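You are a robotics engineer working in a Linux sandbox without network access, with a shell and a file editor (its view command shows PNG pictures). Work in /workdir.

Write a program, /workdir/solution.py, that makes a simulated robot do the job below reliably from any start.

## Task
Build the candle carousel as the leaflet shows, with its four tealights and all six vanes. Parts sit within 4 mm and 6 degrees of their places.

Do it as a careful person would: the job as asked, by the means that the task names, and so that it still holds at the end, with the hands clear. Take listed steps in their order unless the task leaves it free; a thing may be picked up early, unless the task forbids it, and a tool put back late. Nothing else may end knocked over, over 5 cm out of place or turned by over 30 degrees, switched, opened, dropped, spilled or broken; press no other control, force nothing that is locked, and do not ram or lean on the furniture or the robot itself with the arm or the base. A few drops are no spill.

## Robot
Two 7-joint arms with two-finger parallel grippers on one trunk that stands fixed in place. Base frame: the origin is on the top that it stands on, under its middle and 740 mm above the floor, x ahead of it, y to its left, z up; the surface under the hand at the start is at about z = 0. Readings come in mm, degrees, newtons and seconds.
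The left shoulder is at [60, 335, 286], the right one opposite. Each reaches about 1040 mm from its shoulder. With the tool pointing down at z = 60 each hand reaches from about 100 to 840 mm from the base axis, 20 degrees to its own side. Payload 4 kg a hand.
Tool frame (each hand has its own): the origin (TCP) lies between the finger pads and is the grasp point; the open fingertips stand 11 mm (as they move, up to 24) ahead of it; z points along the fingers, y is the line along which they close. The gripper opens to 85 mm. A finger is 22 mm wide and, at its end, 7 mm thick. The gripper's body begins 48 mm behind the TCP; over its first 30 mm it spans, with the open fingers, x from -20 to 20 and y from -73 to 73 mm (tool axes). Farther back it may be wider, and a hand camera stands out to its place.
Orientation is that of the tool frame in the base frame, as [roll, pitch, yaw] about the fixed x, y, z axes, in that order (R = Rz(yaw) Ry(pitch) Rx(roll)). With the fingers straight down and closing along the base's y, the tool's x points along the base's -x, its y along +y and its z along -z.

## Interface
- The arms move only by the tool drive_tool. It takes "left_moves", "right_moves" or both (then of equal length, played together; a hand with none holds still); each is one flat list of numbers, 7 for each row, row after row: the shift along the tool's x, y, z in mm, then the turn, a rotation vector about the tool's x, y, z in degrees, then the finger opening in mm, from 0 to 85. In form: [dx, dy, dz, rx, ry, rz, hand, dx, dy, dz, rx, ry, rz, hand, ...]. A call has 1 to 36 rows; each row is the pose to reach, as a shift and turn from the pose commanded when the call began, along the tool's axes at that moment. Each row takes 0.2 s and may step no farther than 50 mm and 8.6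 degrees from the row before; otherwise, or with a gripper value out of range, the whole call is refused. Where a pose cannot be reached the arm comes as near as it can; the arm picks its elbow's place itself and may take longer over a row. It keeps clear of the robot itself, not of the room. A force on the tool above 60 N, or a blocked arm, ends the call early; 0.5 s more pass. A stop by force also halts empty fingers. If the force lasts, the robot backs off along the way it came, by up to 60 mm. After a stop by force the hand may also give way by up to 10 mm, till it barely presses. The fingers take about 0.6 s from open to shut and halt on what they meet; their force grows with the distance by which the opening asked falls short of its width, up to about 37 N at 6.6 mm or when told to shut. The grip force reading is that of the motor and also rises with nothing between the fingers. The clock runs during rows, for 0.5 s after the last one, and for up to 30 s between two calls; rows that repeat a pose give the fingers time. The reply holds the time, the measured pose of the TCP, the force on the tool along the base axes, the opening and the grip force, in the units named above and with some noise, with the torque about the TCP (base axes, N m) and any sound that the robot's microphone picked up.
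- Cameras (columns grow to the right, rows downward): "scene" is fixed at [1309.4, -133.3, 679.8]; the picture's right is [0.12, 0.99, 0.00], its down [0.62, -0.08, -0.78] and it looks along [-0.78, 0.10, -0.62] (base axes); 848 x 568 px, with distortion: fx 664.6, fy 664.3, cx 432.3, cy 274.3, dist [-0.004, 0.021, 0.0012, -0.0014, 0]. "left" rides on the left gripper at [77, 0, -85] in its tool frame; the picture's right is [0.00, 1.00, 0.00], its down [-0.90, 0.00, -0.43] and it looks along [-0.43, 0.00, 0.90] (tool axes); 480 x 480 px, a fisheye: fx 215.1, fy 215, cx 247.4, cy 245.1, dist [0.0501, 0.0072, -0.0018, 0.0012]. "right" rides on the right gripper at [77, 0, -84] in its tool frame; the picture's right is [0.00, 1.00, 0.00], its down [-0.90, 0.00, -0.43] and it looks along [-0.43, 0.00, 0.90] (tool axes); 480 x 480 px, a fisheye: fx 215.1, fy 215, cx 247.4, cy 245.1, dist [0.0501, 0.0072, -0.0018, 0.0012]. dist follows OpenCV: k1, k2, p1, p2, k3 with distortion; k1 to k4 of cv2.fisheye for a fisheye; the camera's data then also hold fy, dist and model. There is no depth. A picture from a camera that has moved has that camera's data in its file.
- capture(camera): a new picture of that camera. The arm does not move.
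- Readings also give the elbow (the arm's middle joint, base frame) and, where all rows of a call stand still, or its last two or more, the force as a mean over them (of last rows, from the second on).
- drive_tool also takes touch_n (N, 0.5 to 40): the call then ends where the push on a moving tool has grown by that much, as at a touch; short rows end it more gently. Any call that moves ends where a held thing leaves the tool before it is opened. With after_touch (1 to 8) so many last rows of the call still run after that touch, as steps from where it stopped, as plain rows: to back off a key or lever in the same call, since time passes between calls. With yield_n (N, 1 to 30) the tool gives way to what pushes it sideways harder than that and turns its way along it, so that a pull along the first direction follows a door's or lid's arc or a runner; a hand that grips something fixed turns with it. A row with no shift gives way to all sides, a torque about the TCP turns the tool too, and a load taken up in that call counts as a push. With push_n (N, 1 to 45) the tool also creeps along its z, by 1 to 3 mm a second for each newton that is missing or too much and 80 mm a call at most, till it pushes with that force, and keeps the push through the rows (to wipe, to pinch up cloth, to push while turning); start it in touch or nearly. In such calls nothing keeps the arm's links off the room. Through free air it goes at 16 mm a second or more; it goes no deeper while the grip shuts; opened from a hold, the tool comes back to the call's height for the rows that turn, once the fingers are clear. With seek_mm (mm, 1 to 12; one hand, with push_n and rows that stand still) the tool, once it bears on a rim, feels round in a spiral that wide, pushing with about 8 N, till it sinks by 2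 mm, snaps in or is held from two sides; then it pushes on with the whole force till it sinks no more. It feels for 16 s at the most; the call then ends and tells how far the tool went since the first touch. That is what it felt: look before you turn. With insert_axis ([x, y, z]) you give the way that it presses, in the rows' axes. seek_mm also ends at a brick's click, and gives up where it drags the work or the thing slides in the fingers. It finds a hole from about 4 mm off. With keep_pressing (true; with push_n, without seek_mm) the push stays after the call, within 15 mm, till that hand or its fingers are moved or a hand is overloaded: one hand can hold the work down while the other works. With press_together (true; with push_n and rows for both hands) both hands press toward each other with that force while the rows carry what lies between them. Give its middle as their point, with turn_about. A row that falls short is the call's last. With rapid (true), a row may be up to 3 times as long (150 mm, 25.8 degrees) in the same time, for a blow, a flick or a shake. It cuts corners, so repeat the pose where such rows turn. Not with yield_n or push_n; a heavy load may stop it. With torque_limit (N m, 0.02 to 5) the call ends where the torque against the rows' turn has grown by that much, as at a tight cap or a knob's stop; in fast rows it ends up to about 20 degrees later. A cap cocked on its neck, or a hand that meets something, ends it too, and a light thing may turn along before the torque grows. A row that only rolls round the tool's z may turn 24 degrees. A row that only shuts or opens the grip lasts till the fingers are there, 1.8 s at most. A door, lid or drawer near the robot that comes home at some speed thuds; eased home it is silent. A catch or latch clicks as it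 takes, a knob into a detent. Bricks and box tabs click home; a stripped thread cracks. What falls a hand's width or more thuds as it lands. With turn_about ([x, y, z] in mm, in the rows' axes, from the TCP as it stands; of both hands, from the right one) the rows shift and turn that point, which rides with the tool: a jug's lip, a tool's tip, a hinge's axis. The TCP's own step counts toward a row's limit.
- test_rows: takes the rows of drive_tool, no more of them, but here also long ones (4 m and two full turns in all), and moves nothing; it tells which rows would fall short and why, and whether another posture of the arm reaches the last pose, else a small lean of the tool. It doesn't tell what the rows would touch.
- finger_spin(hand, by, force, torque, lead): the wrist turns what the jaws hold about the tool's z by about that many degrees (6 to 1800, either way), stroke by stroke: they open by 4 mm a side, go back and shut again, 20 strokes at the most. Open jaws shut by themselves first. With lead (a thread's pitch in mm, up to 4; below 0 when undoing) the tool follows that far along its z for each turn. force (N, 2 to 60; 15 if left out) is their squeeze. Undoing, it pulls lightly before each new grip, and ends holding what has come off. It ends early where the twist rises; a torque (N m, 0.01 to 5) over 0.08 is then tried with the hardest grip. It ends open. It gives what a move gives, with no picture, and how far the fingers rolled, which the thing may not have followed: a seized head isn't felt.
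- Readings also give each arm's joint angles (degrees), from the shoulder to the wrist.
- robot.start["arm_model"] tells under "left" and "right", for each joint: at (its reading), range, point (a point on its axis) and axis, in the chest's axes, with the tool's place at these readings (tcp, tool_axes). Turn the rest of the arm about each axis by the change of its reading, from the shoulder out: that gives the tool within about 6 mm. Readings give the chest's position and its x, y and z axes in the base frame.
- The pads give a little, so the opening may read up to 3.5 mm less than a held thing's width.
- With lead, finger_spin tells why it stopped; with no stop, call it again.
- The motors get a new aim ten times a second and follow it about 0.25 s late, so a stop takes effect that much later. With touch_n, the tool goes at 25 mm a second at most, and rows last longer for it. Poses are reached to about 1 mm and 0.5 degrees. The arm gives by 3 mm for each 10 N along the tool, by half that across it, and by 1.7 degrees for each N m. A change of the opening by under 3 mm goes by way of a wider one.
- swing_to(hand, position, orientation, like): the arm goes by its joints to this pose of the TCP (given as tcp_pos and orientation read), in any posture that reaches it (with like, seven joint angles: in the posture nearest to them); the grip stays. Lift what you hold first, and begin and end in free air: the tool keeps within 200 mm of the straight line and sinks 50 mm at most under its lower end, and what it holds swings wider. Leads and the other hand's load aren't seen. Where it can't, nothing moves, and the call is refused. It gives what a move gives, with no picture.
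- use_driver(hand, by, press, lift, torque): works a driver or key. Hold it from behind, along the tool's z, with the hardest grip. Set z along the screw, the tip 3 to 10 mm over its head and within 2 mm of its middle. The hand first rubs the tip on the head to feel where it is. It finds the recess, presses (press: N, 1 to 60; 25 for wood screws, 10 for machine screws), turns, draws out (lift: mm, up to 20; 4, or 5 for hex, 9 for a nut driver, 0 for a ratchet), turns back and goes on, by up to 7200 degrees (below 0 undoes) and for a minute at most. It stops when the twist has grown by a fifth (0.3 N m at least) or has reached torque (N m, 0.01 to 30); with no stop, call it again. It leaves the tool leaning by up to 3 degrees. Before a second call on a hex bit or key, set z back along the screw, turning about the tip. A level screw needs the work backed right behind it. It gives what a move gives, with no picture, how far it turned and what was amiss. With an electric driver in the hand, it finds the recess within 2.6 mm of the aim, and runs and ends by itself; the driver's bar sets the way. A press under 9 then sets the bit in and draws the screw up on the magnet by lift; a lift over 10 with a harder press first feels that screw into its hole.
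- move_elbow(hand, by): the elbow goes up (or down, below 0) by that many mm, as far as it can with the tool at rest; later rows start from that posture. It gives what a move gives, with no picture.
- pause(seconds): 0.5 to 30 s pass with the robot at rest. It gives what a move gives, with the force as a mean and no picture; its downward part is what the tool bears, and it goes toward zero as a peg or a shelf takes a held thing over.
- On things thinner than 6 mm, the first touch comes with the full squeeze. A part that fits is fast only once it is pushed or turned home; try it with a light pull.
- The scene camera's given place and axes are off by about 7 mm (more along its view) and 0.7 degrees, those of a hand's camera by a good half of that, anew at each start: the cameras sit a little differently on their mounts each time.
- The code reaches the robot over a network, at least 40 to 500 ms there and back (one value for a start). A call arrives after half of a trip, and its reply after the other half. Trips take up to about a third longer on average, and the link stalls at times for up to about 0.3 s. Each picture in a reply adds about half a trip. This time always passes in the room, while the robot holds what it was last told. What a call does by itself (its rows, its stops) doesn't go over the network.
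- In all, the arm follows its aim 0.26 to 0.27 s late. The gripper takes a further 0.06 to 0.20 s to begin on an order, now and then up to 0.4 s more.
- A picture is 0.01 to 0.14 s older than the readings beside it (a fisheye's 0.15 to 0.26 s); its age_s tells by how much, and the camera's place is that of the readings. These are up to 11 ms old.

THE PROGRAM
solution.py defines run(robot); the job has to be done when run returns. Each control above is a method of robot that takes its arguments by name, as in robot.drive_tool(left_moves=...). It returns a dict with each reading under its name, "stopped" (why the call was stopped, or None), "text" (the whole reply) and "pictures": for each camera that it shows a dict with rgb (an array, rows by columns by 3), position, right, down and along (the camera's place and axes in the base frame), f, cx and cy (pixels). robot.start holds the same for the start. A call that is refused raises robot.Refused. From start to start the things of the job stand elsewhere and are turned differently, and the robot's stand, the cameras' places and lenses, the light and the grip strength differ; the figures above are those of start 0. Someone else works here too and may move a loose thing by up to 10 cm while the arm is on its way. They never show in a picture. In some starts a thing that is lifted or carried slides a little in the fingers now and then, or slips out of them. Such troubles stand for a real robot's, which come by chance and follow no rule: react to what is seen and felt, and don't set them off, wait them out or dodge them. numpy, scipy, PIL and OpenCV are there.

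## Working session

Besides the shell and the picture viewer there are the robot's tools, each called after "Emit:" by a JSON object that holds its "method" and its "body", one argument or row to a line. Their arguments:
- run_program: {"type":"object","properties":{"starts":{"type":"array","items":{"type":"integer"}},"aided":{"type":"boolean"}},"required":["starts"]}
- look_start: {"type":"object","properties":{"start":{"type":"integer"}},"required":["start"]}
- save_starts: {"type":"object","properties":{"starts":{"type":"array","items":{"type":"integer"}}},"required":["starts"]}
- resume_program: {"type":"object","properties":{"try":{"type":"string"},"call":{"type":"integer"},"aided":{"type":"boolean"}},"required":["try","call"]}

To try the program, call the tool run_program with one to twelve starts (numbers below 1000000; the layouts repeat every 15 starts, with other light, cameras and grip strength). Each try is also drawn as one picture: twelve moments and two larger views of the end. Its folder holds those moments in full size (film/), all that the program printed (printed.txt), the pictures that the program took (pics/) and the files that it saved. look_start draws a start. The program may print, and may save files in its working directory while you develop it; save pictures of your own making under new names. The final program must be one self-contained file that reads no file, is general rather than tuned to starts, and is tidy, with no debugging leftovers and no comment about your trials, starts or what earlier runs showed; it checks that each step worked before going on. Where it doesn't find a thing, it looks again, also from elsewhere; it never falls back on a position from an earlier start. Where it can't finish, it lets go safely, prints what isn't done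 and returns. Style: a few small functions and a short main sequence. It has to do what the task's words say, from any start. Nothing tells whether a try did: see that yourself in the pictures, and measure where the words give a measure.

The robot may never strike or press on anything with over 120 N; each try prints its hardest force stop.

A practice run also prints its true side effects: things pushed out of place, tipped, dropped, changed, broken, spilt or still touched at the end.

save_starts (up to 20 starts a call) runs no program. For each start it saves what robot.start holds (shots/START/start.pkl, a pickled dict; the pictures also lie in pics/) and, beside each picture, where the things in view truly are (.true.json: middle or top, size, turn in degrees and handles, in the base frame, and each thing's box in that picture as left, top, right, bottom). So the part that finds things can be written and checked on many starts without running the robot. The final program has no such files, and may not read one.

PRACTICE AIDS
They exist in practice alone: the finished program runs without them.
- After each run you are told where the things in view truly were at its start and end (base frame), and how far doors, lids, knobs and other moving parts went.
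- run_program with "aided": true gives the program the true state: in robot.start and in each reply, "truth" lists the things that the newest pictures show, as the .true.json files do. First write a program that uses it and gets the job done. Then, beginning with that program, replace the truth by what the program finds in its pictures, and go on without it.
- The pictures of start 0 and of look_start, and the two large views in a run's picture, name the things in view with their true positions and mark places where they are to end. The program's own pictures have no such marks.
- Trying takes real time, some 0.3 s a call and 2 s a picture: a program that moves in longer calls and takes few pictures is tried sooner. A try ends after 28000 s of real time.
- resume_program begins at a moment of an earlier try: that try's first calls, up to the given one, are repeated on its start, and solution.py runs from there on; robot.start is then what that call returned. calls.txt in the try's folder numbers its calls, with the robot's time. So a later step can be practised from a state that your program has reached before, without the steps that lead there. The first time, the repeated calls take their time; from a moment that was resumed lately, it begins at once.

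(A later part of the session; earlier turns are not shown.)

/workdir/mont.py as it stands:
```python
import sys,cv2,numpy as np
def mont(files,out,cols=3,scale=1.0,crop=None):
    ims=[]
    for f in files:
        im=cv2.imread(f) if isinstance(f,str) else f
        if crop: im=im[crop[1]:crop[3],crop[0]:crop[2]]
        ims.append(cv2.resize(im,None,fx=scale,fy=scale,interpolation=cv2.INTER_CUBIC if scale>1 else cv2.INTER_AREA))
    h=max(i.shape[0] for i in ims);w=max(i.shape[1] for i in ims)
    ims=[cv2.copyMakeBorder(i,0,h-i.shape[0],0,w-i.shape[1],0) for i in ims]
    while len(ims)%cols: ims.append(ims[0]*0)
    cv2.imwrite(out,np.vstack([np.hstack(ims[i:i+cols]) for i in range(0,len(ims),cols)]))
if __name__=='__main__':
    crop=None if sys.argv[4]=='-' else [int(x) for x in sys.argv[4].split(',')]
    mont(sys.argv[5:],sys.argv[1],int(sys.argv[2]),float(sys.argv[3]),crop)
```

```bash
cd /workdir && cat src/c_vision.py src/d_arm.py
```

```text
# ------------------------------------------------------------------ vision

class Body:
    """A shape at a pose. A fit may move it by about `give`, along and about the axes of `frame`."""

    def __init__(self, shape, T, give=(0,) * 6, frame=None):
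        self.shape, self.T, self.give = shape, T, np.array(give, float)
        self.frame = pose(*T[:3, 3]) if frame is None else frame
        self.support = 0.0

    def moved(self, v):
        return self.frame @ twist(v) @ inv(self.frame) @ self.T


class View:
    """A picture of a fisheye hand camera, with the camera's pose."""

    def __init__(self, picture, hand, mount):
        self.hand, self.lens = hand, picture
        u, _, v = np.linalg.svd(np.array([picture[k] for k in ("right", "down", "along")]).T)
        self.T = pose(*picture["position"])
        self.T[:3, :3] = u @ v
        self.T = self.T @ mount
        self.rgb = np.asarray(picture["rgb"], np.float32)
        self.hsv = cv2.cvtColor(cv2.GaussianBlur(self.rgb, (0, 0), 0.7) / 255, cv2.COLOR_RGB2HSV)
        self.grippers, self.maps = [], {}

    @property
    def eye(self):
        return self.T[:3, 3]

    def project(self, points, T=None):
        T = self.T if T is None else T
        q = (points - T[:3, 3]) @ T[:3, :3]
        r = np.hypot(q[..., 0], q[..., 1]) + 1e-9
        angle = np.arctan2(r, q[..., 2])
        scale = angle * np.polyval([*self.lens["dist"][::-1], 1], np.minimum(angle, 1.4) ** 2) / r
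        return np.stack([self.lens["f"] * scale * q[..., 0] + self.lens["cx"],
                         self.lens["fy"] * scale * q[..., 1] + self.lens["cy"]], -1)

    def inside(self, uv):
        size = np.array(self.rgb.shape[1::-1])
        return norm(uv - size / 2, axis=-1) < size.min() / 2 - 4

    def at(self, image, uv):
        u, v = np.moveaxis(np.rint(uv).astype(int), -1, 0)
        return image[v.clip(0, image.shape[0] - 1), u.clip(0, image.shape[1] - 1)]

    def likeness(self, uv, hue):
        """How well the pixels' colour matches a hue, from 0 to 1."""
        h, s, _ = np.moveaxis(self.at(self.hsv, uv), -1, 0)
        like = np.exp(-(wrap(h - hue) / 13) ** 2) * np.clip(s / 0.12 - 1, 0, 1)
        return np.where(np.isnan(hue), 1, like)

    def grain(self, blur):
        """Per pixel, the direction of the nearest edge as a double-angle vector, up to length 1."""
        if blur not in self.maps:
            image = cv2.GaussianBlur(np.log(self.rgb + 30), (0, 0), 0.6)
            gx, gy = (cv2.Sobel(image, cv2.CV_32F, i, 1 - i, scale=1 / 8) for i in (1, 0))
            xx, yy, xy = (cv2.GaussianBlur((a * b).sum(2), (0, 0), blur)
                          for a, b in ((gx, gx), (gy, gy), (gx, gy)))
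            self.maps[blur] = np.dstack([xx - yy, 2 * xy]) / (xx + yy + 0.004)[..., None]
        return self.maps[blur]

    def samples(self, shape, T, others=()):
        """The visible edge samples of a shape: indices, pixels and outward normals."""
        eye = apply(inv(T), self.eye)
        index = shape.facing(eye)
        index = index[~shape.hides(shape.points[index], eye)]
        for other in [*others, *self.grippers]:
            back = inv(other.T)
            index = index[~other.shape.hides(apply(back @ T, shape.points[index]),
                                             apply(back, self.eye))]
        uv, ahead, out = (self.project(apply(T, shape.points[index] + 0.1 * d))
                          for d in (0, shape.along[index], shape.outward[index]))
        normal = unit(ahead - uv)[:, ::-1] * [1, -1]
        normal *= np.where(((out - uv) * normal).sum(1) < 0, -1, 1)[:, None]
        keep = self.inside(uv)
        return index[keep], uv[keep], normal[keep]

    def edges(self, shape, index, uv, normal, reach):
        """For each sample, the best edge along its normal: offset in pixels and quality."""
        steps = span(reach + 1, 0.25)
        profile = 0
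        for side in (-0.8, 0, 0.8):
            q = (uv + side * normal[:, ::-1] * [1, -1])[:, None] + steps[:, None] * normal[:, None]
            profile += cv2.remap(self.rgb, q.astype(np.float32), None, cv2.INTER_CUBIC) / 3
        change, steps = profile[:, 4:] - profile[:, :-4], steps[2:-2]
        rise = np.where(shape.drawn[index, None], np.maximum(change @ [0.7, 0.7, 0.1], 0),
                        norm(change, axis=2))
        contrast = rise / (profile[:, 2:-2].mean(2) + 30)
        within = uv[:, None] + (steps[:, None] - 1.5) * normal[:, None]
        quality = (contrast ** 2 / (contrast ** 2 + 0.1 ** 2)
                   * (0.15 + 0.85 * self.likeness(within, shape.hue[index, None])))
        peak = (rise[:, 1:-1] >= rise[:, :-2]) & (rise[:, 1:-1] > rise[:, 2:])
        best = (peak * (quality * np.exp(-0.7 * (steps / reach) ** 2))[:, 1:-1]).argmax(1) + 1
        rows = np.arange(len(uv))
        a, b, c = (rise[rows, best + k] for k in (-1, 0, 1))
        fine = np.clip(0.5 * (a - c) / np.minimum(a - 2 * b + c, -1e-6), -1, 1)
        return steps[best] + 0.25 * fine, quality[rows, best] * peak[rows, best - 1]


def match(views, shape, T, shifts, others=(), blur=1.2):
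    """How well the shape's edges lie on the pictures' edges, for each shift of the pose."""
    total, count = np.zeros(len(shifts)), 0
    for view in views:
        index, _, normal = view.samples(shape, T, others)
        every = max(1, len(index) // 70)
        index, normal = index[::every], normal[::every]
        uv = view.project(apply(T, shape.points[index]) + shifts[:, None])
        double = np.c_[normal[:, 0] ** 2 - normal[:, 1] ** 2, 2 * normal.prod(1)]
        score = (view.at(view.grain(blur), uv) * double).sum(2).clip(0, 1)
        colour = view.likeness(uv - (1 + blur) * normal, shape.hue[index])
        total += (score * (0.15 + 0.85 * colour)).sum(1) * every
        count += len(index) * every
    return total / (count + 10)


def search(views, body, others=()):
    """Moves the body to the best of a grid of poses within its give."""
    halves = np.where(body.give >= 2, 2 * body.give, 0)
    shifts = grid(*(span(h, 1.6) for h in halves[:3]))
    best = (-1, None)
    for turn in grid(*(span(h, 2) for h in halves[3:])):
        T = body.moved(np.r_[0, 0, 0, turn])
        scores = match(views, body.shape, T, shifts @ body.frame[:3, :3].T, others)
        scores -= 0.0004 * (norm(shifts, axis=1) + norm(turn))
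        if scores.max() > best[0]:
            best = (scores.max(), np.r_[shifts[scores.argmax()], turn])
    body.T = body.moved(best[1])


def refine(views, bodies, others=(), camera_give=None, reaches=(2.5, 2, 1.5, 1.2, 1.2)):
    """Fits the bodies' poses to the edges, and with camera_give also each hand's camera.

    Sets each body's support, the share of its edges that were found. Returns the cameras'
    corrections by hand.
    """
    hands = sorted({view.hand for view in views})
    give = np.concatenate([b.give for b in bodies] + [camera_give or (0,) * 6] * len(hands))
    x = np.zeros((len(bodies) + len(hands), 6))
    starts = [Body(b.shape, b.T, frame=b.frame) for b in bodies]
    cameras = [view.T for view in views]
    for reach in reaches:
        J, misses, weights, found = [], [], [], np.zeros((len(bodies), 2))
        for (view, camera), (i, body) in itertools.product(zip(views, cameras), enumerate(bodies)):
            rest = [b for b in [*bodies, *others] if b is not body]
            index, uv, normal = view.samples(body.shape, body.T, rest)
            if len(index) == 0:
                continue
            miss, quality = view.edges(body.shape, index, uv, normal, reach)
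            found[i] += (np.minimum(1, 2 * quality) * (abs(miss) < 0.9)).sum(), len(index)
            points, j = body.shape.points[index], len(bodies) + hands.index(view.hand)
            rows = np.zeros((len(index), *x.shape))
            for k, step in enumerate(0.01 * np.eye(6)):
                by_body = view.project(apply(starts[i].moved(x[i] + step), points))
                by_camera = view.project(apply(body.T, points), camera @ twist(x[j] + step))
                rows[:, i, k], rows[:, j, k] = (100 * ((q - uv) * normal).sum(1)
                                                for q in (by_body, by_camera))
            J.append(rows.reshape(len(index), -1) * give)
            misses.append(miss)
            weights.append(quality)
        if not J:
            break
        J, miss, quality = np.vstack(J), np.concatenate(misses), np.concatenate(weights)
        known, step = x.ravel() / np.maximum(give, 1e-9), np.zeros(len(give))
        for _ in range(6):
            w = quality / (1 + ((miss - J @ step) / (0.35 * reach)) ** 2) ** 2
            step = np.linalg.solve(J.T * w @ J + np.eye(len(give)), J.T @ (w * miss) - known)
        x += (step * give).reshape(x.shape)
        for body, start, v, (good, seen) in zip(bodies, starts, x, found):
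            body.T, body.support = start.moved(v), good / (seen + 3)
        for view, camera in zip(views, cameras):
            view.T = camera @ twist(x[len(bodies) + hands.index(view.hand)])
    return {hand: twist(v) for hand, v in zip(hands, x[len(bodies):])}


def find(views, shape, rests, centre, radius, others=(), count=1, least=0.55):
    """Searches round a point for a shape in any of its resting poses, turned any way.

    Returns up to count fitted bodies that stand apart, the best supported first.
    """
    guesses = []
    for rest in rests:
        period = shape.period if tilt(rest) < 45 else 360
        probe = apply(rest, shape.probe)
        spots = grid(span(radius, 4), span(radius, 4), [probe[2]])
        spots = spots[norm(spots[:, :2], axis=1) <= radius] + [*centre[:2], 0]
        shown = [v.likeness(uv, shape.main_hue) * v.inside(uv)
                 for v in views for uv in [v.project(spots)]]
        spots = spots[np.max(shown, axis=0) > 0.4]
        _, cells = np.unique(spots[:, :2] // 90, axis=0, return_inverse=True)
        for cell, yaw in itertools.product(np.unique(cells), range(0, period or 1, 5)):
            group = spots[cells == cell]
            middle = group.mean(0)
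            T = pose(*middle, yaw) @ pose(*-probe) @ rest
            scores = match(views, shape, T, group - middle, others, blur=1.8)
            guesses += [(scores[i], shifted(T, group[i] - middle))
                        for i in np.argsort(-scores)[:6 * count]]
    found, tried = [], []
    for _, T in sorted(guesses, key=lambda guess: -guess[0]):
        if len(tried) >= 2 * count + 4:
            break
        if all(norm(apply(T, shape.probe) - other) > 20 for other in tried):
            tried.append(apply(T, shape.probe))
            body = Body(shape, T, resting(shape, T), pose(*tried[-1]))
            search(views, body, others)
            refine(views, [body], others)
            found.append(body)
    kept = []
    for body in sorted(found, key=lambda b: -b.support):
        if body.support >= least and all(apart(body, other) > 20 for other in kept):
            kept.append(body)
    return kept[:count]


def resting(shape, T, by=3):
    """The give of a thing that lies on a level surface."""
    return by, by, 1, 0.3, 0.3, by if shape.period or tilt(T) > 45 else 0


def apart(a, b):
    return norm(apply(a.T, a.shape.probe) - apply(b.T, b.shape.probe))


# ------------------------------------------------------------------ arms

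DOWN = pose(yaw=180, roll=180)    # fingers down, the camera looking along +x
WRIST, NEAREST, FARTHEST = 310, 268, 720    # wrist behind the TCP; its distances from the shoulder


def hand_pose(point, heading, lean=0, roll=0):
    """A tool pose. With a negative lean the wrist tips over toward the camera's side."""
    return pose(*point, heading, lean, roll) @ DOWN


def hand_angles(T):
    return Rotation.from_matrix((T @ DOWN)[:3, :3]).as_euler("ZYX", degrees=True)


class Trouble(Exception):
    """A step did not work out."""


class Arm:
    def __init__(self, robot, name, readings):
        self.robot, self.name, self.readings = robot, name, readings
        self.side = 1 if name == "left" else -1
        self.shoulder = np.array(robot.start["arm_model"][name]["point"][1]) + readings["chest position"]
        self.goal, self.opening, self.mount = self.T, min(85, self.width), np.eye(4)
        self.heading = self.unwound(self.T)[0]
        self.other = None

    @property
    def T(self):
        return pose(*self.readings[self.name + "_tcp_pos"],
                    *self.readings[self.name + "_orientation"][::-1])

    @property
    def width(self):
        return self.readings[self.name + "_grip_width"]

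    @property
    def force(self):
        return np.array(self.readings[self.name + "_contact_force"])

    def body(self, with_camera=True):
        return Body(gripper(round(self.width), with_camera), self.T)

    def stretch(self, T):
        """How far the wrist lies outside the comfortable shell round the shoulder."""
        d = norm(apply(T, (0, 0, -WRIST)) - self.shoulder)
        return max(0, d - FARTHEST, NEAREST - d)

    def unwound(self, T):
        """The heading within the one turn that the wrist allows, and its room to the stops."""
        ahead = bearing(apply(T, (0, 0, -WRIST)) - self.shoulder) - 12 * self.side
        turn = self.side * (hand_angles(T)[0] - ahead) % 360
        return ahead + self.side * turn, min(turn, 360 - turn)

    def drive(self, poses, **options):
        """Runs through the poses. Returns why the robot stopped early, or None."""
        for first in range(0, len(poses), 20):
            part = poses[first:first + 20]
            rows = [float(v) for T in part for v in (*untwist(inv(self.goal) @ T), self.opening)]
            reply = self.robot.drive_tool(**{self.name + "_moves": rows}, **options)
            self.readings.update(reply)
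            if reply["stopped"]:
                way = unit(part[-1][:3, 3] - self.goal[:3, 3])
                on_line = shifted(self.goal, way * (way @ (self.T - self.goal)[:3, 3]))
                straight = norm((on_line - self.T)[:3, 3]) < 4 and norm(untwist(inv(on_line) @ self.T)[3:]) < 2
                self.goal = on_line if straight else self.T
                return reply["stopped"]
            self.goal = part[-1]
        error = untwist(inv(self.goal) @ self.T)
        if norm(error[:3]) > 9 or norm(error[3:]) > 4:
            self.goal = self.T
        return None

    def go(self, *targets, step=48, **options):
        """Moves through the targets in free air, turning the way that the wrist allows."""
        poses, last = [], self.goal
        heading = self.heading + wrap(hand_angles(last)[0] - self.heading)
        for T in targets:
            a, b = np.r_[last[:3, 3], heading, hand_angles(last)[1:]], np.r_[T[:3, 3], hand_angles(T)]
            b[3], room = self.unwound(T)
            if room < 20:
                b[3] = min((b[3], b[3] + 360 * np.sign(self.unwound(T @ pose(yaw=180))[0] - b[3])),
                           key=lambda h: abs(h - heading))
            count = int(max(norm(b[:3] - a[:3]) / step, norm(b[3:] - a[3:]) / 8)) + 1
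            poses += [hand_pose(v[:3], *v[3:]) for v in np.linspace(a, b, count + 1)[1:]]
            last, heading = T, b[3]
        before = poses[-2] if len(poses) > 1 else self.goal
        ease = untwist(inv(last) @ before)
        poses[-1:] = [last @ twist(ease * share) for share in (0.25, 0.05, 0)]
        stopped = self.drive(poses, **options)
        self.heading = heading
        error = untwist(inv(last) @ self.T)
        if stopped or norm(error[:3]) > 9 or norm(error[3:]) > 4:
            self.heading = self.unwound(self.T)[0]
            raise Trouble(f"the {self.name} hand did not get there ({stopped or 'out of reach'})")
        self.goal = self.goal @ twist(0.3 * error)

    def shift(self, by, step=10, **options):
        """A straight move from the commanded pose."""
        count = int(norm(by) / step) + 1
        return self.drive([shifted(self.goal, np.multiply(by, (i + 1) / count))
                           for i in range(count)], **options)

    def aim(self, T, point=(0, 0, 0), within=0.4, tries=6):
        """Nudges the tool till a point that rides with it is where the pose T would have it."""
        for attempt in range(tries):
            error = apply(T, point) - apply(self.T, point)
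            turn = untwist(inv(self.T) @ T)[3:]
            if norm(error * [1, 1, 0.5]) < within and norm(turn) < 0.7:
                break
            gain = 1 if attempt == 0 or norm(error) > 2 else 0.7
            goal = self.goal @ pose(*point) @ twist(np.r_[0, 0, 0, turn * (norm(turn) > 0.5)])
            goal = shifted(goal @ inv(pose(*point)), gain * error)
            move = untwist(inv(self.goal) @ goal)
            count = int(max(norm(move[:3]) / 4, norm(move[3:]) / 3)) + 1
            self.drive([self.goal @ twist(move * (i + 1) / count) for i in range(count)])

    def grip(self, opening):
        self.opening = float(np.clip(opening, 0, 85))
        self.drive([self.goal])

    def look(self):
        picture = self.robot.capture(camera=self.name)["pictures"][self.name]
        view = View(picture, self.name, self.mount)
        view.grippers = [self.body(False), self.other.body()]
        return view


def viewpoint(target, heading, distance, lean=0, off_axis=0):
    """The tool pose whose camera sees the target from that far, off_axis toward the fingers."""
    angle = np.radians(25.5 + off_axis)
    seen = np.array([77, 0, -85]) + distance * np.array([-np.sin(angle), 0, np.cos(angle)])
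    return hand_pose(target, heading, lean) @ pose(*-seen)
```

```bash
cd /workdir && cat src/e_work.py src/z_debug.py dev.py build.sh
```

```text
# ------------------------------------------------------------------ the work

Grasp = collections.namedtuple("Grasp", "point floor width margin headings")
GRASPS = {    # middle of the contact, lowest height of the fingers, width there, gap of each finger
    TEALIGHT: Grasp((0, 0, 12), 6.5, 38, 8, None),
    POST: Grasp((0, 0, 116), 100, 14, 10, None),
    SPINDLE: Grasp((0, 0, 150), 131, 6, 12, None),
    BRIDGE: Grasp((0, 0, 6), -2, 22, 10, (0, 180)),
    HUB: Grasp((0, 0, 13), 3, 60, 9, range(30, 390, 60)),
    VANE: Grasp((21, 0, 18), 14, 7, 7, (0,)),
}
RESTS = {TEALIGHT: pose(z=MAT), POST: pose(z=MAT), SPINDLE: pose(z=MAT + 2),
         BRIDGE: pose(z=MAT + 12), HUB: pose(z=MAT), VANE: pose(z=MAT + 2.8, pitch=3)}
CAMERA_PLAY = (0.4, 0.4, 0.4, 0.05, 0.05, 0.05)
HELD_GIVE = (3, 0.4, 3, 0.7, 5, 0.7)
CLEAR = 215    # a height above everything on the mats


class Bench:
    """The two arms and what is known of the things on the table."""

    def __init__(self, robot):
        readings = dict(robot.start)
        self.left, self.right = Arm(robot, "left", readings), Arm(robot, "right", readings)
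        self.left.other, self.right.other = self.right, self.left
        self.base, self.loose, self.fitted = None, [], []

    @property
    def things(self):
        return [self.base, *self.loose, *self.fitted]

    def without(self, *bodies):
        return [b for b in self.things if b not in bodies]

    def all(self, shape):
        return [b for b in self.fitted if b.shape is shape]

    def move_base(self, T):
        for body in self.fitted:
            body.T = T @ inv(self.base.T) @ body.T
        self.base.T = T

    def obstacles(self, *ignored):
        """Points on everything that a hand must not meet."""
        columns = [circle(50, z, *xy) for z in range(0, 330, 30)
                   for xy in ((0, 0), self.left.shoulder[:2], self.right.shoulder[:2])]
        return np.vstack(columns + [apply(b.T, b.shape.points[::5]) for b in self.without(*ignored)])


def clearance(T, opening, obstacles):
    near = obstacles[norm(obstacles - apply(T, (0, 0, -100)), axis=1) < 260]
    return gripper(round(opening)).distance(apply(inv(T), near)) if len(near) else 100


def survey(bench):
    """Finds the base, calibrates both hand cameras on it and finds the parts."""
    left, right = bench.left, bench.right
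    for arm, T in ((right, hand_pose((640, -230, 290), -30, 0)), (left, hand_pose((400, 150, 330), 0, 10))):
        arm.go(shifted(arm.goal, (0, 0, max(0, 335 - arm.goal[2, 3]))), T)
    bench.base, = find([left.look()], BASE, [pose()], (480, 0), 220)
    centre = bench.base.T[:3, 3]
    for arm, headings in ((left, (20, 110, 200, 280)), (right, (-30, -120, -210, -290))):
        views = []
        for heading, distance, lean in zip(headings, (210, 250, 200, 230), (20, 0, 25, -10)):
            arm.go(viewpoint(centre + [0, 0, 25], heading, distance, lean))
            views.append(arm.look())
        calibrate(arm, views, bench.base)
        if arm is left:
            arm.go(shifted(arm.goal, (0, 0, 150)), hand_pose((340, 200, 280), 200, 0))
            views = [arm.look()]
            hub, = find(views, HUB, [RESTS[HUB]], (300, 200), 300)
            arm.go(viewpoint((*hub.T[:2, 3] + [-40, -70], 30), 130, 330, 15))
            views.append(arm.look())
            bench.loose += [hub]
            for shape, count, radius in ((BRIDGE, 1, 180), (SPINDLE, 1, 240), (POST, 2, 240)):
                bench.loose += find(views, shape, [RESTS[shape]], hub.T[:2, 3], radius, bench.things, count)
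        else:
            arm.go(shifted(arm.goal, (0, 0, 80)), hand_pose((660, -210, 170), -40, 0))
            views = [arm.look()]
            lights = find(views, TEALIGHT, [RESTS[TEALIGHT]], (660, -210), 300, count=4)
            middle = np.mean([b.T[:3, 3] for b in lights], axis=0)
            bench.loose += lights + find(views, VANE, [RESTS[VANE]], middle, 220, lights, 6)


def calibrate(arm, views, base):
    """Finds how the camera really sits on the hand, from views of the base all round."""
    for view in views:
        alone = Body(BASE, base.T, (6, 6, 3, 0, 0, 0))
        search([view], alone)
        refine([view], [alone])
        view.seen = alone.T[:3, 3]
    A = np.vstack([np.c_[np.eye(3), -view.T[:3, :3]] for view in views] + [0.3 * np.eye(6)[2:3]])
    guess = np.linalg.lstsq(A, np.r_[np.concatenate([view.seen for view in views]), 0], rcond=None)[0]
    for view in views:
        view.T = view.T @ pose(*guess[3:])
    body = Body(BASE, shifted(base.T, guess[:3] - base.T[:3, 3]), (3, 3, 1, 0.1, 0.1, 3))
    rest = refine(views, [body], camera_give=(3, 3, 3, 0.5, 0.5, 0.5), reaches=(3, 2.5, 2, 1.5, 1.2, 1.2))
    arm.mount = arm.mount @ pose(*guess[3:]) @ rest[arm.name]
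    base.T, base.support = body.T, body.support


def watch(bench, arm, height):
    """Parks the idle hand beside the base, its camera on the axis at that height."""
    line = bearing(bench.base.T[:3, 0])
    stands = [a for a in (line + k for k in (-160, -20, 20, 160, 200, 340))]
    wanted = 95 if arm is bench.left else -50
    arm.stand = wanted if arm is bench.left else min(stands, key=lambda a: abs(wrap(a - wanted)))
    target = bench.base.T[:3, 3] + [0, 0, height]
    T = viewpoint(target, arm.stand + 180, 265, -25, 18)
    above = lambda pose_: shifted(pose_, (0, 0, max(0, 150 - pose_[2, 3])))
    arm.go(above(arm.goal), above(T), T)


def grasp_pose(part, heading, lean):
    grasp = GRASPS[part.shape]
    point = apply(part.T, grasp.point)
    slope = np.radians(abs(lean))
    sink = (grasp.point[2] - grasp.floor - 11 * np.sin(slope)) / np.cos(slope)
    return hand_pose(point, heading, lean) @ pose(z=sink - fingertip(grasp.width))


def choose_grasp(bench, arm, part):
    """The heading and lean with which the arm reaches the part best and clear of the rest."""
    grasp, obstacles = GRASPS[part.shape], bench.obstacles(part)
    yaw = bearing(part.T[:3, 0])
    headings = range(0, 360, 15) if grasp.headings is None else [yaw + h for h in grasp.headings]

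    def cost(choice):
        T = grasp_pose(part, *choice)
        room = clearance(T, grasp.width + 2 * grasp.margin, obstacles)
        return (abs(choice[1]) + 4 * arm.stretch(T) + 2 * arm.stretch(shifted(T, (0, 0, 45)))
                + 3 * max(0, 30 - arm.unwound(T)[1]) + 2 * max(0, 20 - room) + 30 * max(0, 4 - room)
                + 0.02 * abs(arm.unwound(T)[0] - arm.heading))

    return min(itertools.product(headings, range(0, -45, -5)), key=cost)


def travel(bench, arm, T, height):
    """Up to a height, across, and down to the pose."""
    up = lambda P: shifted(P, (0, 0, max(0, height - P[2, 3])))
    way = [up(arm.goal), up(T), T]
    for i in range(2):
        while arm.stretch(way[i]) > 8 and norm(way[i][:2, 3] - arm.shoulder[:2]) > 400:
            way[i] = shifted(way[i], 5 * unit((arm.shoulder - way[i][:3, 3]) * [1, 1, 0]))
    arm.go(*way)


def pick(bench, arm, part, height):
    """Takes the part up. Returns its pose in the hand."""
    grasp = GRASPS[part.shape]
    heading, lean = choose_grasp(bench, arm, part)
    offset = heading - bearing(part.T[:3, 0])
    top = apply(part.T, part.shape.points)[:, 2].max()
    rise = top + 22 - apply(part.T, (0, 0, grasp.floor))[2]
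    arm.opening = grasp.width + 2 * grasp.margin
    travel(bench, arm, shifted(grasp_pose(part, heading, lean), (0, 0, rise)), height)
    views = [arm.look()]
    seen = Body(part.shape, part.T, resting(part.shape, part.T))
    seen.give[2] = 0.3
    search(views, seen, bench.without(part))
    refine(views, [seen], bench.without(part))
    note("pre-grasp", views, [seen], bench.without(part), part.T)
    part.T = seen.T
    if grasp.headings is not None:
        heading = bearing(part.T[:3, 0]) + offset
    T = grasp_pose(part, heading, lean)
    arm.aim(shifted(T, (0, 0, rise - 15)), within=1.5)
    if arm.shift((T - arm.T)[:3, 3], touch_n=6):
        raise Trouble("the fingers met something")
    arm.aim(T, within=0.7, tries=4)
    held = inv(arm.T) @ part.T
    held[1, 3] -= apply(held, grasp.point)[1]
    arm.grip(0)
    if abs(arm.width - grasp.width) > 3:
        raise Trouble("the fingers missed")
    bench.loose.remove(part)
    arm.shift((0, 0, 35), step=7)
    return held


def sight(bench, arm, shape, held, targets=()):
    """Looks with both cameras at the held part and its place. Returns the part's pose in the hand."""
    views = [arm.look(), arm.other.look()]
    frame = arm.T @ pose(*apply(held, GRASPS[shape].point))
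    part = Body(shape, arm.T @ held, HELD_GIVE, frame)
    base = Body(BASE, bench.base.T, (2, 2, 0.3, 0.05, 0.05, 2))
    others = bench.without(bench.base, *targets)
    search(views, base, [part, *targets, *others])
    for body in targets:
        body.frame = pose(*body.T[:3, 3])
        search(views, body, [part, base, *others])
    search(views, part, [base, *targets, *others])
    part.frame = frame
    refine(views, [part, base, *targets], others, CAMERA_PLAY)
    note("sight", views, [part, base, *targets], others, arm.T @ held)
    kept = [body.T for body in targets]
    bench.move_base(base.T)
    for body, T in zip(targets, kept):
        body.T = T
    return inv(arm.T) @ part.T


def upright(held, heading, place, round_part):
    """The tool pose that holds the part at the place; a round part may turn to suit the heading."""
    T = place @ inv(held)
    if round_part:
        T = place @ pose(yaw=heading - hand_angles(T)[0]) @ inv(held)
    return T


def choose_heading(bench, arm, shape, held, place):
    """The turn of the part about its axis that suits the arm, the room and the other camera."""
    obstacles, grasp = bench.obstacles(), GRASPS[shape]
    obstacles = np.vstack([obstacles, apply(arm.other.T, arm.other.body().shape.points[::8])])

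    def cost(turn):
        T = place @ pose(yaw=turn) @ inv(held)
        room = clearance(T, grasp.width + 2 * grasp.margin, obstacles)
        across = abs(wrap(hand_angles(T)[0] - arm.other.stand - 90, 180))
        return (0.5 * across + 4 * arm.stretch(shifted(T, (0, 0, 50))) + 3 * max(0, 30 - arm.unwound(T)[1])
                + 2 * max(0, 20 - room) + 0.03 * abs(arm.unwound(T)[0] - arm.heading))

    return pose(yaw=min(range(0, 360, shape.period or 10), key=cost))


def lower(arm, T, depth, force):
    """Goes down from over the pose T till it meets something. Returns how far above T it is."""
    arm.shift((0, 0, T[2, 3] - depth - arm.T[2, 3]), step=3, touch_n=force)
    return arm.T[2, 3] - T[2, 3]


def insert(bench, arm, shape, held, where, depth, height, targets=(), force=4):
    """Sets the held part into its place, which it enters `depth` before it is home."""
    turn = choose_heading(bench, arm, shape, held, where())
    home = lambda: where() @ turn @ inv(held)
    travel(bench, arm, shifted(home(), (0, 0, depth + 14)), height)
    for attempt in range(5):
        held = sight(bench, arm, shape, held, targets)
        tip = held[:3, 3]
        arm.aim(shifted(home(), (0, 0, depth + 2)), tip, tries=8)
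        short = lower(arm, home(), 4, force)
        note("short %.1f, off %s" % (short, (apply(arm.T, tip) - apply(home(), tip)).round(1)))
        if short < 2.5:
            break
        arm.shift((0, 0, depth + 4 - short))
    else:
        raise Trouble(f"the {shape.name} does not go in")
    return held


def release(bench, arm, shape, held):
    grasp = GRASPS[shape]
    part = Body(shape, arm.T @ held)
    arm.grip(grasp.width + 2 * grasp.margin)
    top = apply(part.T, shape.points)[:, 2].max()
    arm.shift((0, 0, top + 25 - apply(part.T, (0, 0, grasp.floor))[2]), step=8)
    views = [arm.look(), arm.other.look()]
    part.give = np.array([1, 1, 1, 2, 2, 3 if shape.period else 0.0])
    part.frame = pose(*part.T[:3, 3])
    search(views, part, bench.things)
    refine(views, [part], bench.things, CAMERA_PLAY)
    note("released", views, [part], bench.things, arm.T @ held)
    bench.fitted.append(part)


def fit(bench, arm, shape, where, depth, heights, targets=()):
    part = min((b for b in bench.loose if b.shape is shape), key=lambda b: norm(b.T[:3, 3] - bench.base.T[:3, 3]))
    held = pick(bench, arm, part, heights[0])
    held = insert(bench, arm, shape, held, where, depth, heights[1], targets)
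    release(bench, arm, shape, held)


def run(robot):
    bench = Bench(robot)
    left, right = bench.left, bench.right
    on_base = lambda *point: lambda: bench.base.T @ pose(*point)
    survey(bench)
    note("survey", None, bench.things)
    travel(bench, left, hand_pose((450, 250, 280), 270), 280)
    watch(bench, left, 50)
    for ring in RINGS:
        fit(bench, right, TEALIGHT, on_base(*ring, 18), 6, (110, 110))
    left.go(shifted(left.goal, (0, 0, 150)))
    watch(bench, right, 80)
    for x in (-SPAN, SPAN):
        fit(bench, left, POST, on_base(x, 0, 18), 17, (260, 330))
    fit(bench, left, SPINDLE, on_base(0, 0, 24), 18, (260, 365))


# ---- practice hooks
import pickle, time
np.set_printoptions(suppress=True, precision=2, linewidth=200)
_S = {'n': 0, 'truth': None, 't0': time.time(), 't': 0}
def ppose(T): return '(%.1f %.1f %.1f | %.1f %.1f %.1f)' % (*T[:3, 3], *Rotation.from_matrix(T[:3, :3]).as_euler('ZYX', degrees=True))
def note(text, views=None, bodies=(), others=(), before=None):
    line = '## %s' % text
    if views:
        _S['n'] += 1
        line += ' [n%d]' % _S['n']
        pickle.dump({'text': text, 'before': before, 'views': [(dict(v.lens), v.hand, v.T, [(g.shape.args, g.T) for g in v.grippers]) for v in views],
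                     'bodies': [(b.shape.name, b.T, b.give, b.frame) for b in bodies], 'others': [(b.shape.name, b.T) for b in others], 'truth': _S['truth']}, open('n%03d.pkl' % _S['n'], 'wb'))
    for b in bodies:
        line += ' %s %s s%.2f' % (b.shape.name, ppose(b.T), b.support)
    if before is not None: line += ' was ' + ppose(before)
    if views and _S['truth']:
        c = apply(bodies[0].T, (bodies[0].shape.points.min(0) + bodies[0].shape.points.max(0)) / 2)
        same = [t for t in _S['truth'] if bodies[0].shape.name in t['name']]
        if same:
            t = min(same, key=lambda t: norm(np.array(t['centre']) - c))
            line += ' TRUE d%s yaw %d tilt %d' % ((np.array(t['centre']) - c).round(1), t['yaw'], t['tilt'])
    print(line)
_gripper = gripper
def gripper(*a):
    s = _gripper(*a); s.args = a
    return s
class _Spy:
    def __init__(s, robot): s.robot, s.start, s.Refused, s.n = robot, robot.start, robot.Refused, 0
    def __getattr__(s, name):
        def call(**kw):
            r = getattr(s.robot, name)(**kw); s.n += 1
            if r.get('truth'): _S['truth'] = r['truth']
            if name == 'drive_tool':
                h = 'left' if 'left_moves' in kw else 'right'; m = kw[h + '_moves']
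                extra = {k: v for k, v in r.items() if not k.startswith(('left', 'right', 'chest')) and k not in ('t', 'text', 'stopped', 'truth', 'pictures')}
                print('  c%d t%.0f/%.0f %s n%d d%s p%s o%s F%s w%.1f j7 %d %s %s %s' % (s.n, r['t'], time.time() - _S['t0'], h[0], len(m) // 7, np.round(m[-7:-4], 1), r[h + '_tcp_pos'], hand_angles(pose(0, 0, 0, *r[h + '_orientation'][::-1])).round(1), r[h + '_contact_force'], r[h + '_grip_width'], r[h + '_joint angles'][6], {k: v for k, v in kw.items() if 'moves' not in k} or '', (r['stopped'] or '')[:110], extra or ''))
            return r
        return call
_run = run
def run(robot):
    _run(_Spy(robot))
    print('real time %.0f' % (time.time() - _S['t0']))
# loads the program's pieces for offline work
import glob,pickle,cv2,numpy as np
for f in sorted(glob.glob('/workdir/src/[a-y]_*.py')): exec(compile(open(f).read(),f,'exec'))
from mont import mont
np.set_printoptions(suppress=True,precision=2,linewidth=160)
def ppose(T): return '(%.2f %.2f %.2f | %.1f %.1f %.1f)'%(*T[:3,3],*Rotation.from_matrix(T[:3,:3]).as_euler('ZYX',degrees=True))
def overlay(view,bodies,others=(),sc=4,pad=10,size=None):
    pts=[]
    for b in bodies:
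        i,uv,n=view.samples(b.shape,b.T,[o for o in [*bodies,*others] if o is not b])
        if len(i):
            m,q=view.edges(b.shape,i,uv,n,1.2);pts+=list(zip(uv,np.minimum(1,2*q)*(abs(m)<.9)))
    uv=np.array([p for p,_ in pts]) if pts else np.array([[0,0],[479,479]])
    x0,y0=np.maximum(uv.min(0)-pad,0).astype(int);x1,y1=np.minimum(uv.max(0)+pad,480).astype(int)
    if size: sc=size/max(x1-x0,y1-y0)
    im=cv2.resize(view.rgb[y0:y1,x0:x1,::-1].astype(np.uint8),None,fx=sc,fy=sc,interpolation=cv2.INTER_CUBIC)
    im=(255*(im/255.)**0.8).astype(np.uint8)
    for (u,v),q in pts: cv2.circle(im,(int(round((u-x0+.5)*sc-.5)),int(round((v-y0+.5)*sc-.5))),1,(0,255,0) if q>.5 else (255,0,255),-1)
    return im
cd /workdir; cat src/[a-z]_*.py > solution.py; python3 -m py_compile solution.py
```

```bash
cd /workdir && ls runs/005_start0 runs/005_start0/pics | head -80; cat runs/005_start0/printed.txt | cut -c1-260
```

```text
runs/005_start0:
calls.txt
film
film.png
n001.pkl
n002.pkl
n003.pkl
n004.pkl
n005.pkl
n006.pkl
pics
printed.txt
solution.py

runs/005_start0/pics:
000_left.json
000_left.png
000_right.json
000_right.png
000_scene.json
000_scene.png
003_left.json
003_left.png
006_left.json
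006_left.png
008_left.json
008_left.png
011_left.json
011_left.png
013_left.json
013_left.png
016_left.json
016_left.png
018_left.json
018_left.png
021_right.json
021_right.png
023_right.json
023_right.png
026_right.json
026_right.png
028_right.json
028_right.png
032_right.json
032_right.png
039_right.json
039_right.png
048_right.json
048_right.png
049_left.json
049_left.png
062_right.json
062_right.png
063_left.json
063_left.png
071_right.json
071_right.png
072_left.json
072_left.png
076_right.json
076_right.png
077_left.json
077_left.png
090_right.json
090_right.png
091_left.json
091_left.png
  c1 t2/3 r n7 d[-173.8   49.    33.4] p[639.6, -231.3, 289.4] o[-30.    0.1  -0.2] F[0.6, -0.3, -0.4] w85.2 j7 125   
  c2 t4/5 l n6 d[ 35.2   1.7 -73.5] p[401.3, 150.3, 329.3] o[0.  9.8 0.1] F[0.5, -0.1, 0.4] w85.1 j7 143   
  c4 t11/17 l n8 d[-148.2 -128.1  177.8] p[515.9, 21.9, 127.5] o[20.1 20.1  0.2] F[0.6, 0.6, -0.1] w85.1 j7 123   
  c6 t14/23 l n14 d[ 34.9 -30.5 -28. ] p[505.0, -14.3, 167.8] o[109.9   0.2   0.1] F[-0.1, -0.1, -0.1] w85.1 j7 31   
  c8 t18/29 l n14 d[-30.6  32.3  50.5] p[462.5, 2.5, 115.5] o[-160.    25.    -0.1] F[-0.6, -0.4, 0.2] w85.1 j7 -65   
  c10 t22/35 l n13 d[ 47.6 -42.4  -7.4] p[486.0, 56.7, 142.8] o[-80.1 -10.2  -0.2] F[-0.2, 1.1, 0.0] w85.1 j7 -94   
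  c12 t27/42 l n17 d[ 140.1 -119.4 -163.9] p[340.7, 200.1, 280.0] o[-159.9    0.     0.1] F[0.1, -0.4, -0.5] w85.1 j7 -42   
  c14 t30/48 l n11 d[-77.3 -34.6  27.5] p[254.7, 206.1, 252.2] o[129.8  15.1  -0.2] F[-0.6, -0.3, 0.7] w85.1 j7 -2   
  c16 t38/63 r n9 d[225.5 138.9 160.8] p[513.1, 4.5, 129.4] o[-30.1  19.7   0.2] F[0.7, 0.9, -0.2] w85.2 j7 106   
  c18 t42/70 r n14 d[ 34.1  30.3 -27.7] p[510.6, 40.1, 168.2] o[-120.     0.1    0.1] F[0.2, -0.8, 0.0] w85.2 j7 14   
  c20 t46/75 r n14 d[-30.7 -32.6  50.6] p[465.6, 30.1, 115.2] o[149.8  24.8  -0.1] F[0.0, -1.5, -0.4] w85.2 j7 -86   
  c22 t49/81 r n13 d[47.4 42.2 -7.7] p[480.3, -26.9, 142.6] o[70.  -9.7  0.1] F[0.5, -0.4, -0.3] w85.2 j7 -117   
  c24 t55/88 r n20 d[  52.7 -130.7  -60.3] p[581.2, -128.8, 193.8] o[-149.1   -4.4    0.2] F[-0.9, 0.6, -1.2] w85.2 j7 10   
  c25 t59/94 r n16 d[ 28.7 109.3  21.1] p[660.4, -209.3, 169.8] o[-39.7   0.1   0.1] F[-0.2, 0.2, -0.3] w85.2 j7 118   
## survey base (489.3 19.2 0.2 | 144.5 0.1 -0.1) s0.93 hub (290.7 282.0 8.6 | 30.3 0.0 -0.0) s0.94 bridge (369.4 218.7 20.9 | 60.0 0.0 -0.0) s0.89 spindle (228.1 133.4 10.8 | 0.0 -0.1 -0.2) s0.74 post (142.9 173.9 8.7 | -0.0 -0.0 0.0) s0.78 post (183.3 239.6 9
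  c27 t72/116 l n20 d[  95.3 -177.4   -2.8] p[448.5, 250.6, 281.2] o[-89.8  -0.1  -0. ] F[0.8, -0.5, 0.0] w85.1 j7 -88   
  c28 t73/118 l n2 d[0. 0. 0.] p[448.5, 250.7, 281.1] o[-89.9  -0.1  -0. ] F[0.2, -0.4, 0.2] w85.1 j7 -88   
  c29 t76/120 l n8 d[-90.6  27.4 177.5] p[476.4, 160.2, 102.1] o[-85.  -24.7   0.1] F[0.2, 0.0, -0.3] w85.1 j7 -52   
  c30 t78/123 r n7 d[-11.4  95.7 100.6] p[732.2, -144.0, 70.8] o[-29.9  -0.1  -0.1] F[-0.3, 0.4, -1.1] w54.2 j7 127   
## pre-grasp [n1] tealight (729.9 -143.3 8.9 | 0.0 -0.0 -0.0) s0.80 was (730.3 -143.6 8.9 | -0.0 -0.0 0.0) TRUE d[1.1 0.3 0.1] yaw 144 tilt 0
  c32 t80/127 r n5 d[ 2.4 -0.5 16.4] p[727.6, -142.7, 54.7] o[-29.9   0.   -0.1] F[0.2, -0.4, 0.6] w54.1 j7 126   
  c33 t81/128 r n1 d[-2.3  0.6  0.3] p[730.4, -142.6, 53.2] o[-29.9   0.   -0.1] F[0.7, 0.5, -0.2] w54.1 j7 127   
  c34 t83/129 r n2 d[ 0.1 -0.9 15.3] p[730.1, -143.6, 37.4] o[-29.9   0.   -0.1] F[-0.5, -0.1, 0.9] w54.1 j7 126 {'touch_n': 6}  
  c35 t84/132 r n1 d[ 0. -0.  0.] p[730.0, -143.4, 37.3] o[-29.9   0.   -0. ] F[0.1, 0.4, 0.5] w37.6 j7 126   
  c36 t86/136 r n6 d[ -0.  -0. -35.] p[730.4, -143.9, 74.2] o[-29.9   0.   -0. ] F[0.0, 0.2, 0.2] w37.6 j7 127   
  c37 t90/141 r n12 d[344.5 -31.8   6. ] p[413.9, 1.9, 67.8] o[ 4.5 -0.2 -0.1] F[-0.5, 0.7, -0.4] w37.6 j7 117   
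## sight [n2] tealight (413.4 1.7 40.3 | 34.5 3.9 2.1) s0.85 base (489.2 19.3 0.3 | 144.3 0.1 -0.1) s0.68 was (413.7 1.9 39.3 | 34.4 -0.2 -0.1) TRUE d[ 1.   0.2 -0.2] yaw 179 tilt 1
  c40 t92/149 r n4 d[ 0.2 -1.3 14.2] p[415.0, 0.3, 52.7] o[ 4.4 -4.9 -0.1] F[0.1, -0.3, -0.2] w37.6 j7 111   
  c41 t93/150 r n1 d[ 0.8  0.2 -0.7] p[415.1, 0.1, 53.7] o[ 4.4 -4.9 -0.1] F[-0.7, -0.6, -0.6] w37.6 j7 111   
  c42 t94/152 r n1 d[0.9 0.4 0. ] p[412.5, 0.2, 53.1] o[ 4.4 -4.9 -0.1] F[0.1, -0.1, -0.1] w37.6 j7 111   
  c43 t95/153 r n1 d[-0.9  0.2 -0.3] p[414.0, -0.0, 53.2] o[ 4.4 -4.8 -0.1] F[-0.7, 0.3, 0.5] w37.6 j7 111   
  c44 t96/156 r n1 d[ 0.1  0.4 -0.3] p[413.9, -0.0, 53.2] o[ 4.4 -4.9 -0.1] F[0.0, -0.1, -0.8] w37.6 j7 111   
  c45 t97/157 r n1 d[ 0.1  0.4 -0.3] p[414.2, 0.8, 54.5] o[ 4.4 -4.9 -0.1] F[0.2, -0.1, -0.8] w37.6 j7 111   
  c46 t98/159 r n1 d[ 0.4 -0.2  0.6] p[414.0, 0.2, 53.3] o[ 4.4 -4.9 -0.1] F[0.4, 0.0, 0.6] w37.6 j7 111   
  c47 t98/160 r n1 d[ 0.1  0.2 -0.2] p[414.0, 1.2, 54.3] o[ 4.4 -4.8 -0.1] F[0.3, -0.4, -0.3] w37.6 j7 111   
  c48 t100/162 r n5 d[ 1.1  0.  12.7] p[413.2, 0.7, 49.4] o[ 4.4 -4.8 -0.1] F[0.5, -0.5, 0.6] w37.6 j7 110 {'touch_n': 4} stopped in row 3 (right hand): the force on the tool changed by as much as was asked; the commanded pose now l {'stopped in row 3 (right h
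## short 3.8, off [-0.6  0.2  3.8]
  c49 t101/164 r n1 d[-0.5 -0.  -6.1] p[413.3, 0.4, 54.9] o[ 4.4 -4.9 -0.1] F[-0.1, 0.0, -0.2] w37.6 j7 111   
## sight [n3] tealight (415.1 0.3 27.3 | 34.3 -1.5 -1.0) s0.84 base (489.2 19.4 0.3 | 144.4 0.2 -0.1) s0.68 was (415.0 0.4 27.4 | 34.3 -0.2 -0.2) TRUE d[ 0.1 -0.3 -0.3] yaw 178 tilt 5
  c52 t102/171 r n1 d[-1.1  0.   1.2] p[414.8, 1.4, 53.9] o[ 4.4 -3.2  0.3] F[0.6, -0.5, 0.1] w37.6 j7 113   
  c53 t103/172 r n1 d[ 0.3 -0.7  0.1] p[413.6, 0.6, 53.8] o[ 4.4 -3.2  0.3] F[0.3, 1.3, -0.5] w37.6 j7 113   
  c54 t104/173 r n1 d[-0.6 -0.2  0.1] p[414.6, -0.6, 53.7] o[ 4.4 -3.1  0.3] F[0.0, 0.0, -0.6] w37.6 j7 113   
  c55 t105/175 r n1 d[-0.   0.7 -0. ] p[414.6, 0.3, 53.7] o[ 4.4 -3.2  0.3] F[0.1, -0.3, 0.4] w37.6 j7 113   
  c56 t107/177 r n4 d[ 0.6 -0.  11.9] p[414.5, 0.7, 48.7] o[ 4.4 -3.1  0.3] F[-0.1, -0.7, -0.5] w37.6 j7 113 {'touch_n': 4} stopped in row 4 (right hand): the force on the tool changed by as much as was asked; the commanded pose now l {'stopped in row 4 (right
## short 2.9, off [-0.1  0.3  2.9]
  c57 t108/180 r n1 d[-0.4  0.  -7. ] p[415.1, 1.3, 56.6] o[ 4.4 -3.2  0.3] F[-0.7, -0.6, -0.2] w37.6 j7 113   
## sight [n4] tealight (416.5 1.3 28.7 | 34.3 -0.7 -0.2) s0.86 base (489.3 19.2 0.3 | 144.5 0.2 -0.1) s0.67 was (416.1 1.4 28.9 | 34.3 -0.2 0.2) TRUE d[ 0.6 -0.3 -0.7] yaw 178 tilt 2
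  c60 t109/186 r n1 d[ 0.8 -1.   2.6] p[414.9, 0.3, 54.3] o[ 4.9 -2.5 -0.1] F[-0.2, 0.5, -0.4] w37.6 j7 114   
  c61 t111/188 r n5 d[ 0.5  0.  12.3] p[415.8, 0.2, 51.1] o[ 4.9 -2.5 -0.1] F[-0.9, 0.1, 1.1] w37.6 j7 114 {'touch_n': 4} stopped in row 3 (right hand): the force on the tool changed by as much as was asked; the commanded pose now l {'stopped in row 3 (right h
## short 5.1, off [ 1.2 -0.1  5.1]
  c62 t112/190 r n1 d[-0.2 -0.  -4.9] p[417.3, -0.1, 55.8] o[ 4.9 -2.6 -0.1] F[0.0, -0.3, -0.4] w37.6 j7 114   
## sight [n5] tealight (418.1 -0.3 28.0 | 34.8 0.8 0.2) s0.84 base (489.3 19.2 0.3 | 144.4 0.2 -0.1) s0.68 was (418.5 -0.3 27.9 | 34.8 -0.0 -0.3) TRUE d[-0.2  0.3 -1. ] yaw 179 tilt 2
  c65 t113/196 r n1 d[3.  0.7 1.8] p[413.2, 0.4, 54.0] o[ 4.4 -3.7  0.2] F[0.0, 0.0, -0.4] w37.6 j7 112   
  c66 t114/198 r n1 d[-0.7 -0.1  0.2] p[413.3, 0.3, 53.9] o[ 4.4 -3.6  0.2] F[0.1, 0.4, -0.1] w37.6 j7 112   
  c67 t115/199 r n1 d[-0.7 -0.1  0.1] p[414.0, 0.9, 53.2] o[ 4.4 -3.6  0.2] F[0.1, -0.4, -1.8] w37.6 j7 112   
  c68 t116/201 r n1 d[-0.2 -0.4 -0.4] p[413.6, -0.5, 53.8] o[ 4.4 -3.6  0.2] F[0.4, 0.3, -0.3] w37.6 j7 112   
  c69 t117/202 r n1 d[-0.6  0.5  0. ] p[413.7, -0.1, 54.7] o[ 4.4 -3.6  0.2] F[-0.2, 0.5, -0.2] w37.6 j7 112   
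  c70 t118/204 r n1 d[-0.4  0.2  0.6] p[414.0, 1.0, 53.4] o[ 4.4 -3.6  0.2] F[-0.3, 0.2, 0.5] w37.6 j7 112   
  c71 t119/205 r n1 d[-0.2 -0.5 -0.3] p[413.9, 0.7, 54.5] o[ 4.4 -3.6  0.2] F[-0.2, -0.7, 0.7] w37.6 j7 112   
  c72 t120/206 r n1 d[-0.3 -0.3  0.5] p[413.7, -0.3, 53.2] o[ 4.4 -3.6  0.2] F[0.8, 0.0, -0.5] w37.6 j7 112   
  c73 t121/210 r n4 d[ 0.7  0.  11.3] p[414.2, -0.4, 48.9] o[ 4.4 -3.6  0.2] F[0.2, 0.6, 0.9] w37.6 j7 112 {'touch_n': 4} stopped in row 4 (right hand): the force on the tool changed by as much as was asked; the commanded pose now l {'stopped in row 4 (right h
## short 3.1, off [-0.1 -0.7  3.1]
  c74 t122/211 r n1 d[-0.4 -0.  -6.9] p[414.2, -0.6, 55.4] o[ 4.3 -3.6  0.2] F[0.0, -1.2, 0.1] w37.6 j7 112   
## sight [n6] tealight (415.8 -0.7 27.7 | 34.2 -1.0 -0.6) s0.85 base (489.1 19.3 0.4 | 144.6 0.2 -0.1) s0.67 was (415.5 -0.7 27.6 | 34.2 -0.2 -0.0) TRUE d[ 0.4  0.7 -0.7] yaw 178 tilt 2
  c77 t124/217 r n1 d[-0.2  0.9  1.5] p[414.7, 0.5, 53.6] o[ 4.9 -2.5 -0.1] F[-0.3, -0.2, 0.0] w37.6 j7 114   
  c78 t125/220 r n4 d[ 0.5  0.  11.7] p[414.4, -0.0, 48.8] o[ 4.9 -2.5 -0.1] F[-1.0, -1.0, 0.9] w37.6 j7 113 {'touch_n': 4} stopped in row 4 (right hand): the force on the tool changed by as much as was asked; the commanded pose now l {'stopped in row 4 (right
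## short 2.9, off [-0.  -0.4  2.9]
  c79 t126/221 r n1 d[-0.3 -0.  -7.1] p[415.4, 1.0, 55.7] o[ 4.9 -2.5 -0.1] F[0.8, 0.5, -1.3] w37.6 j7 114   
Traceback (most recent call last):
  File "solution.py", line 905, in run
    _run(_Spy(robot))
    ~~~~^^^^^^^^^^^^^
  File "solution.py", line 857, in run
    fit(bench, right, TEALIGHT, on_base(*ring, 18), 6, (110, 110))
    ~~~^^^^^^^^^^^^^^^^^^^^^^^^^^^^^^^^^^^^^^^^^^^^^^^^^^^^^^^^^^^
  File "solution.py", line 844, in fit
    held = insert(bench, arm, shape, held, where, depth, heights[1], targets)
  File "solution.py", line 822, in insert
    raise Trouble(f"the {shape.name} does not go in")
<run_path>.Trouble: the tealight does not go in
```

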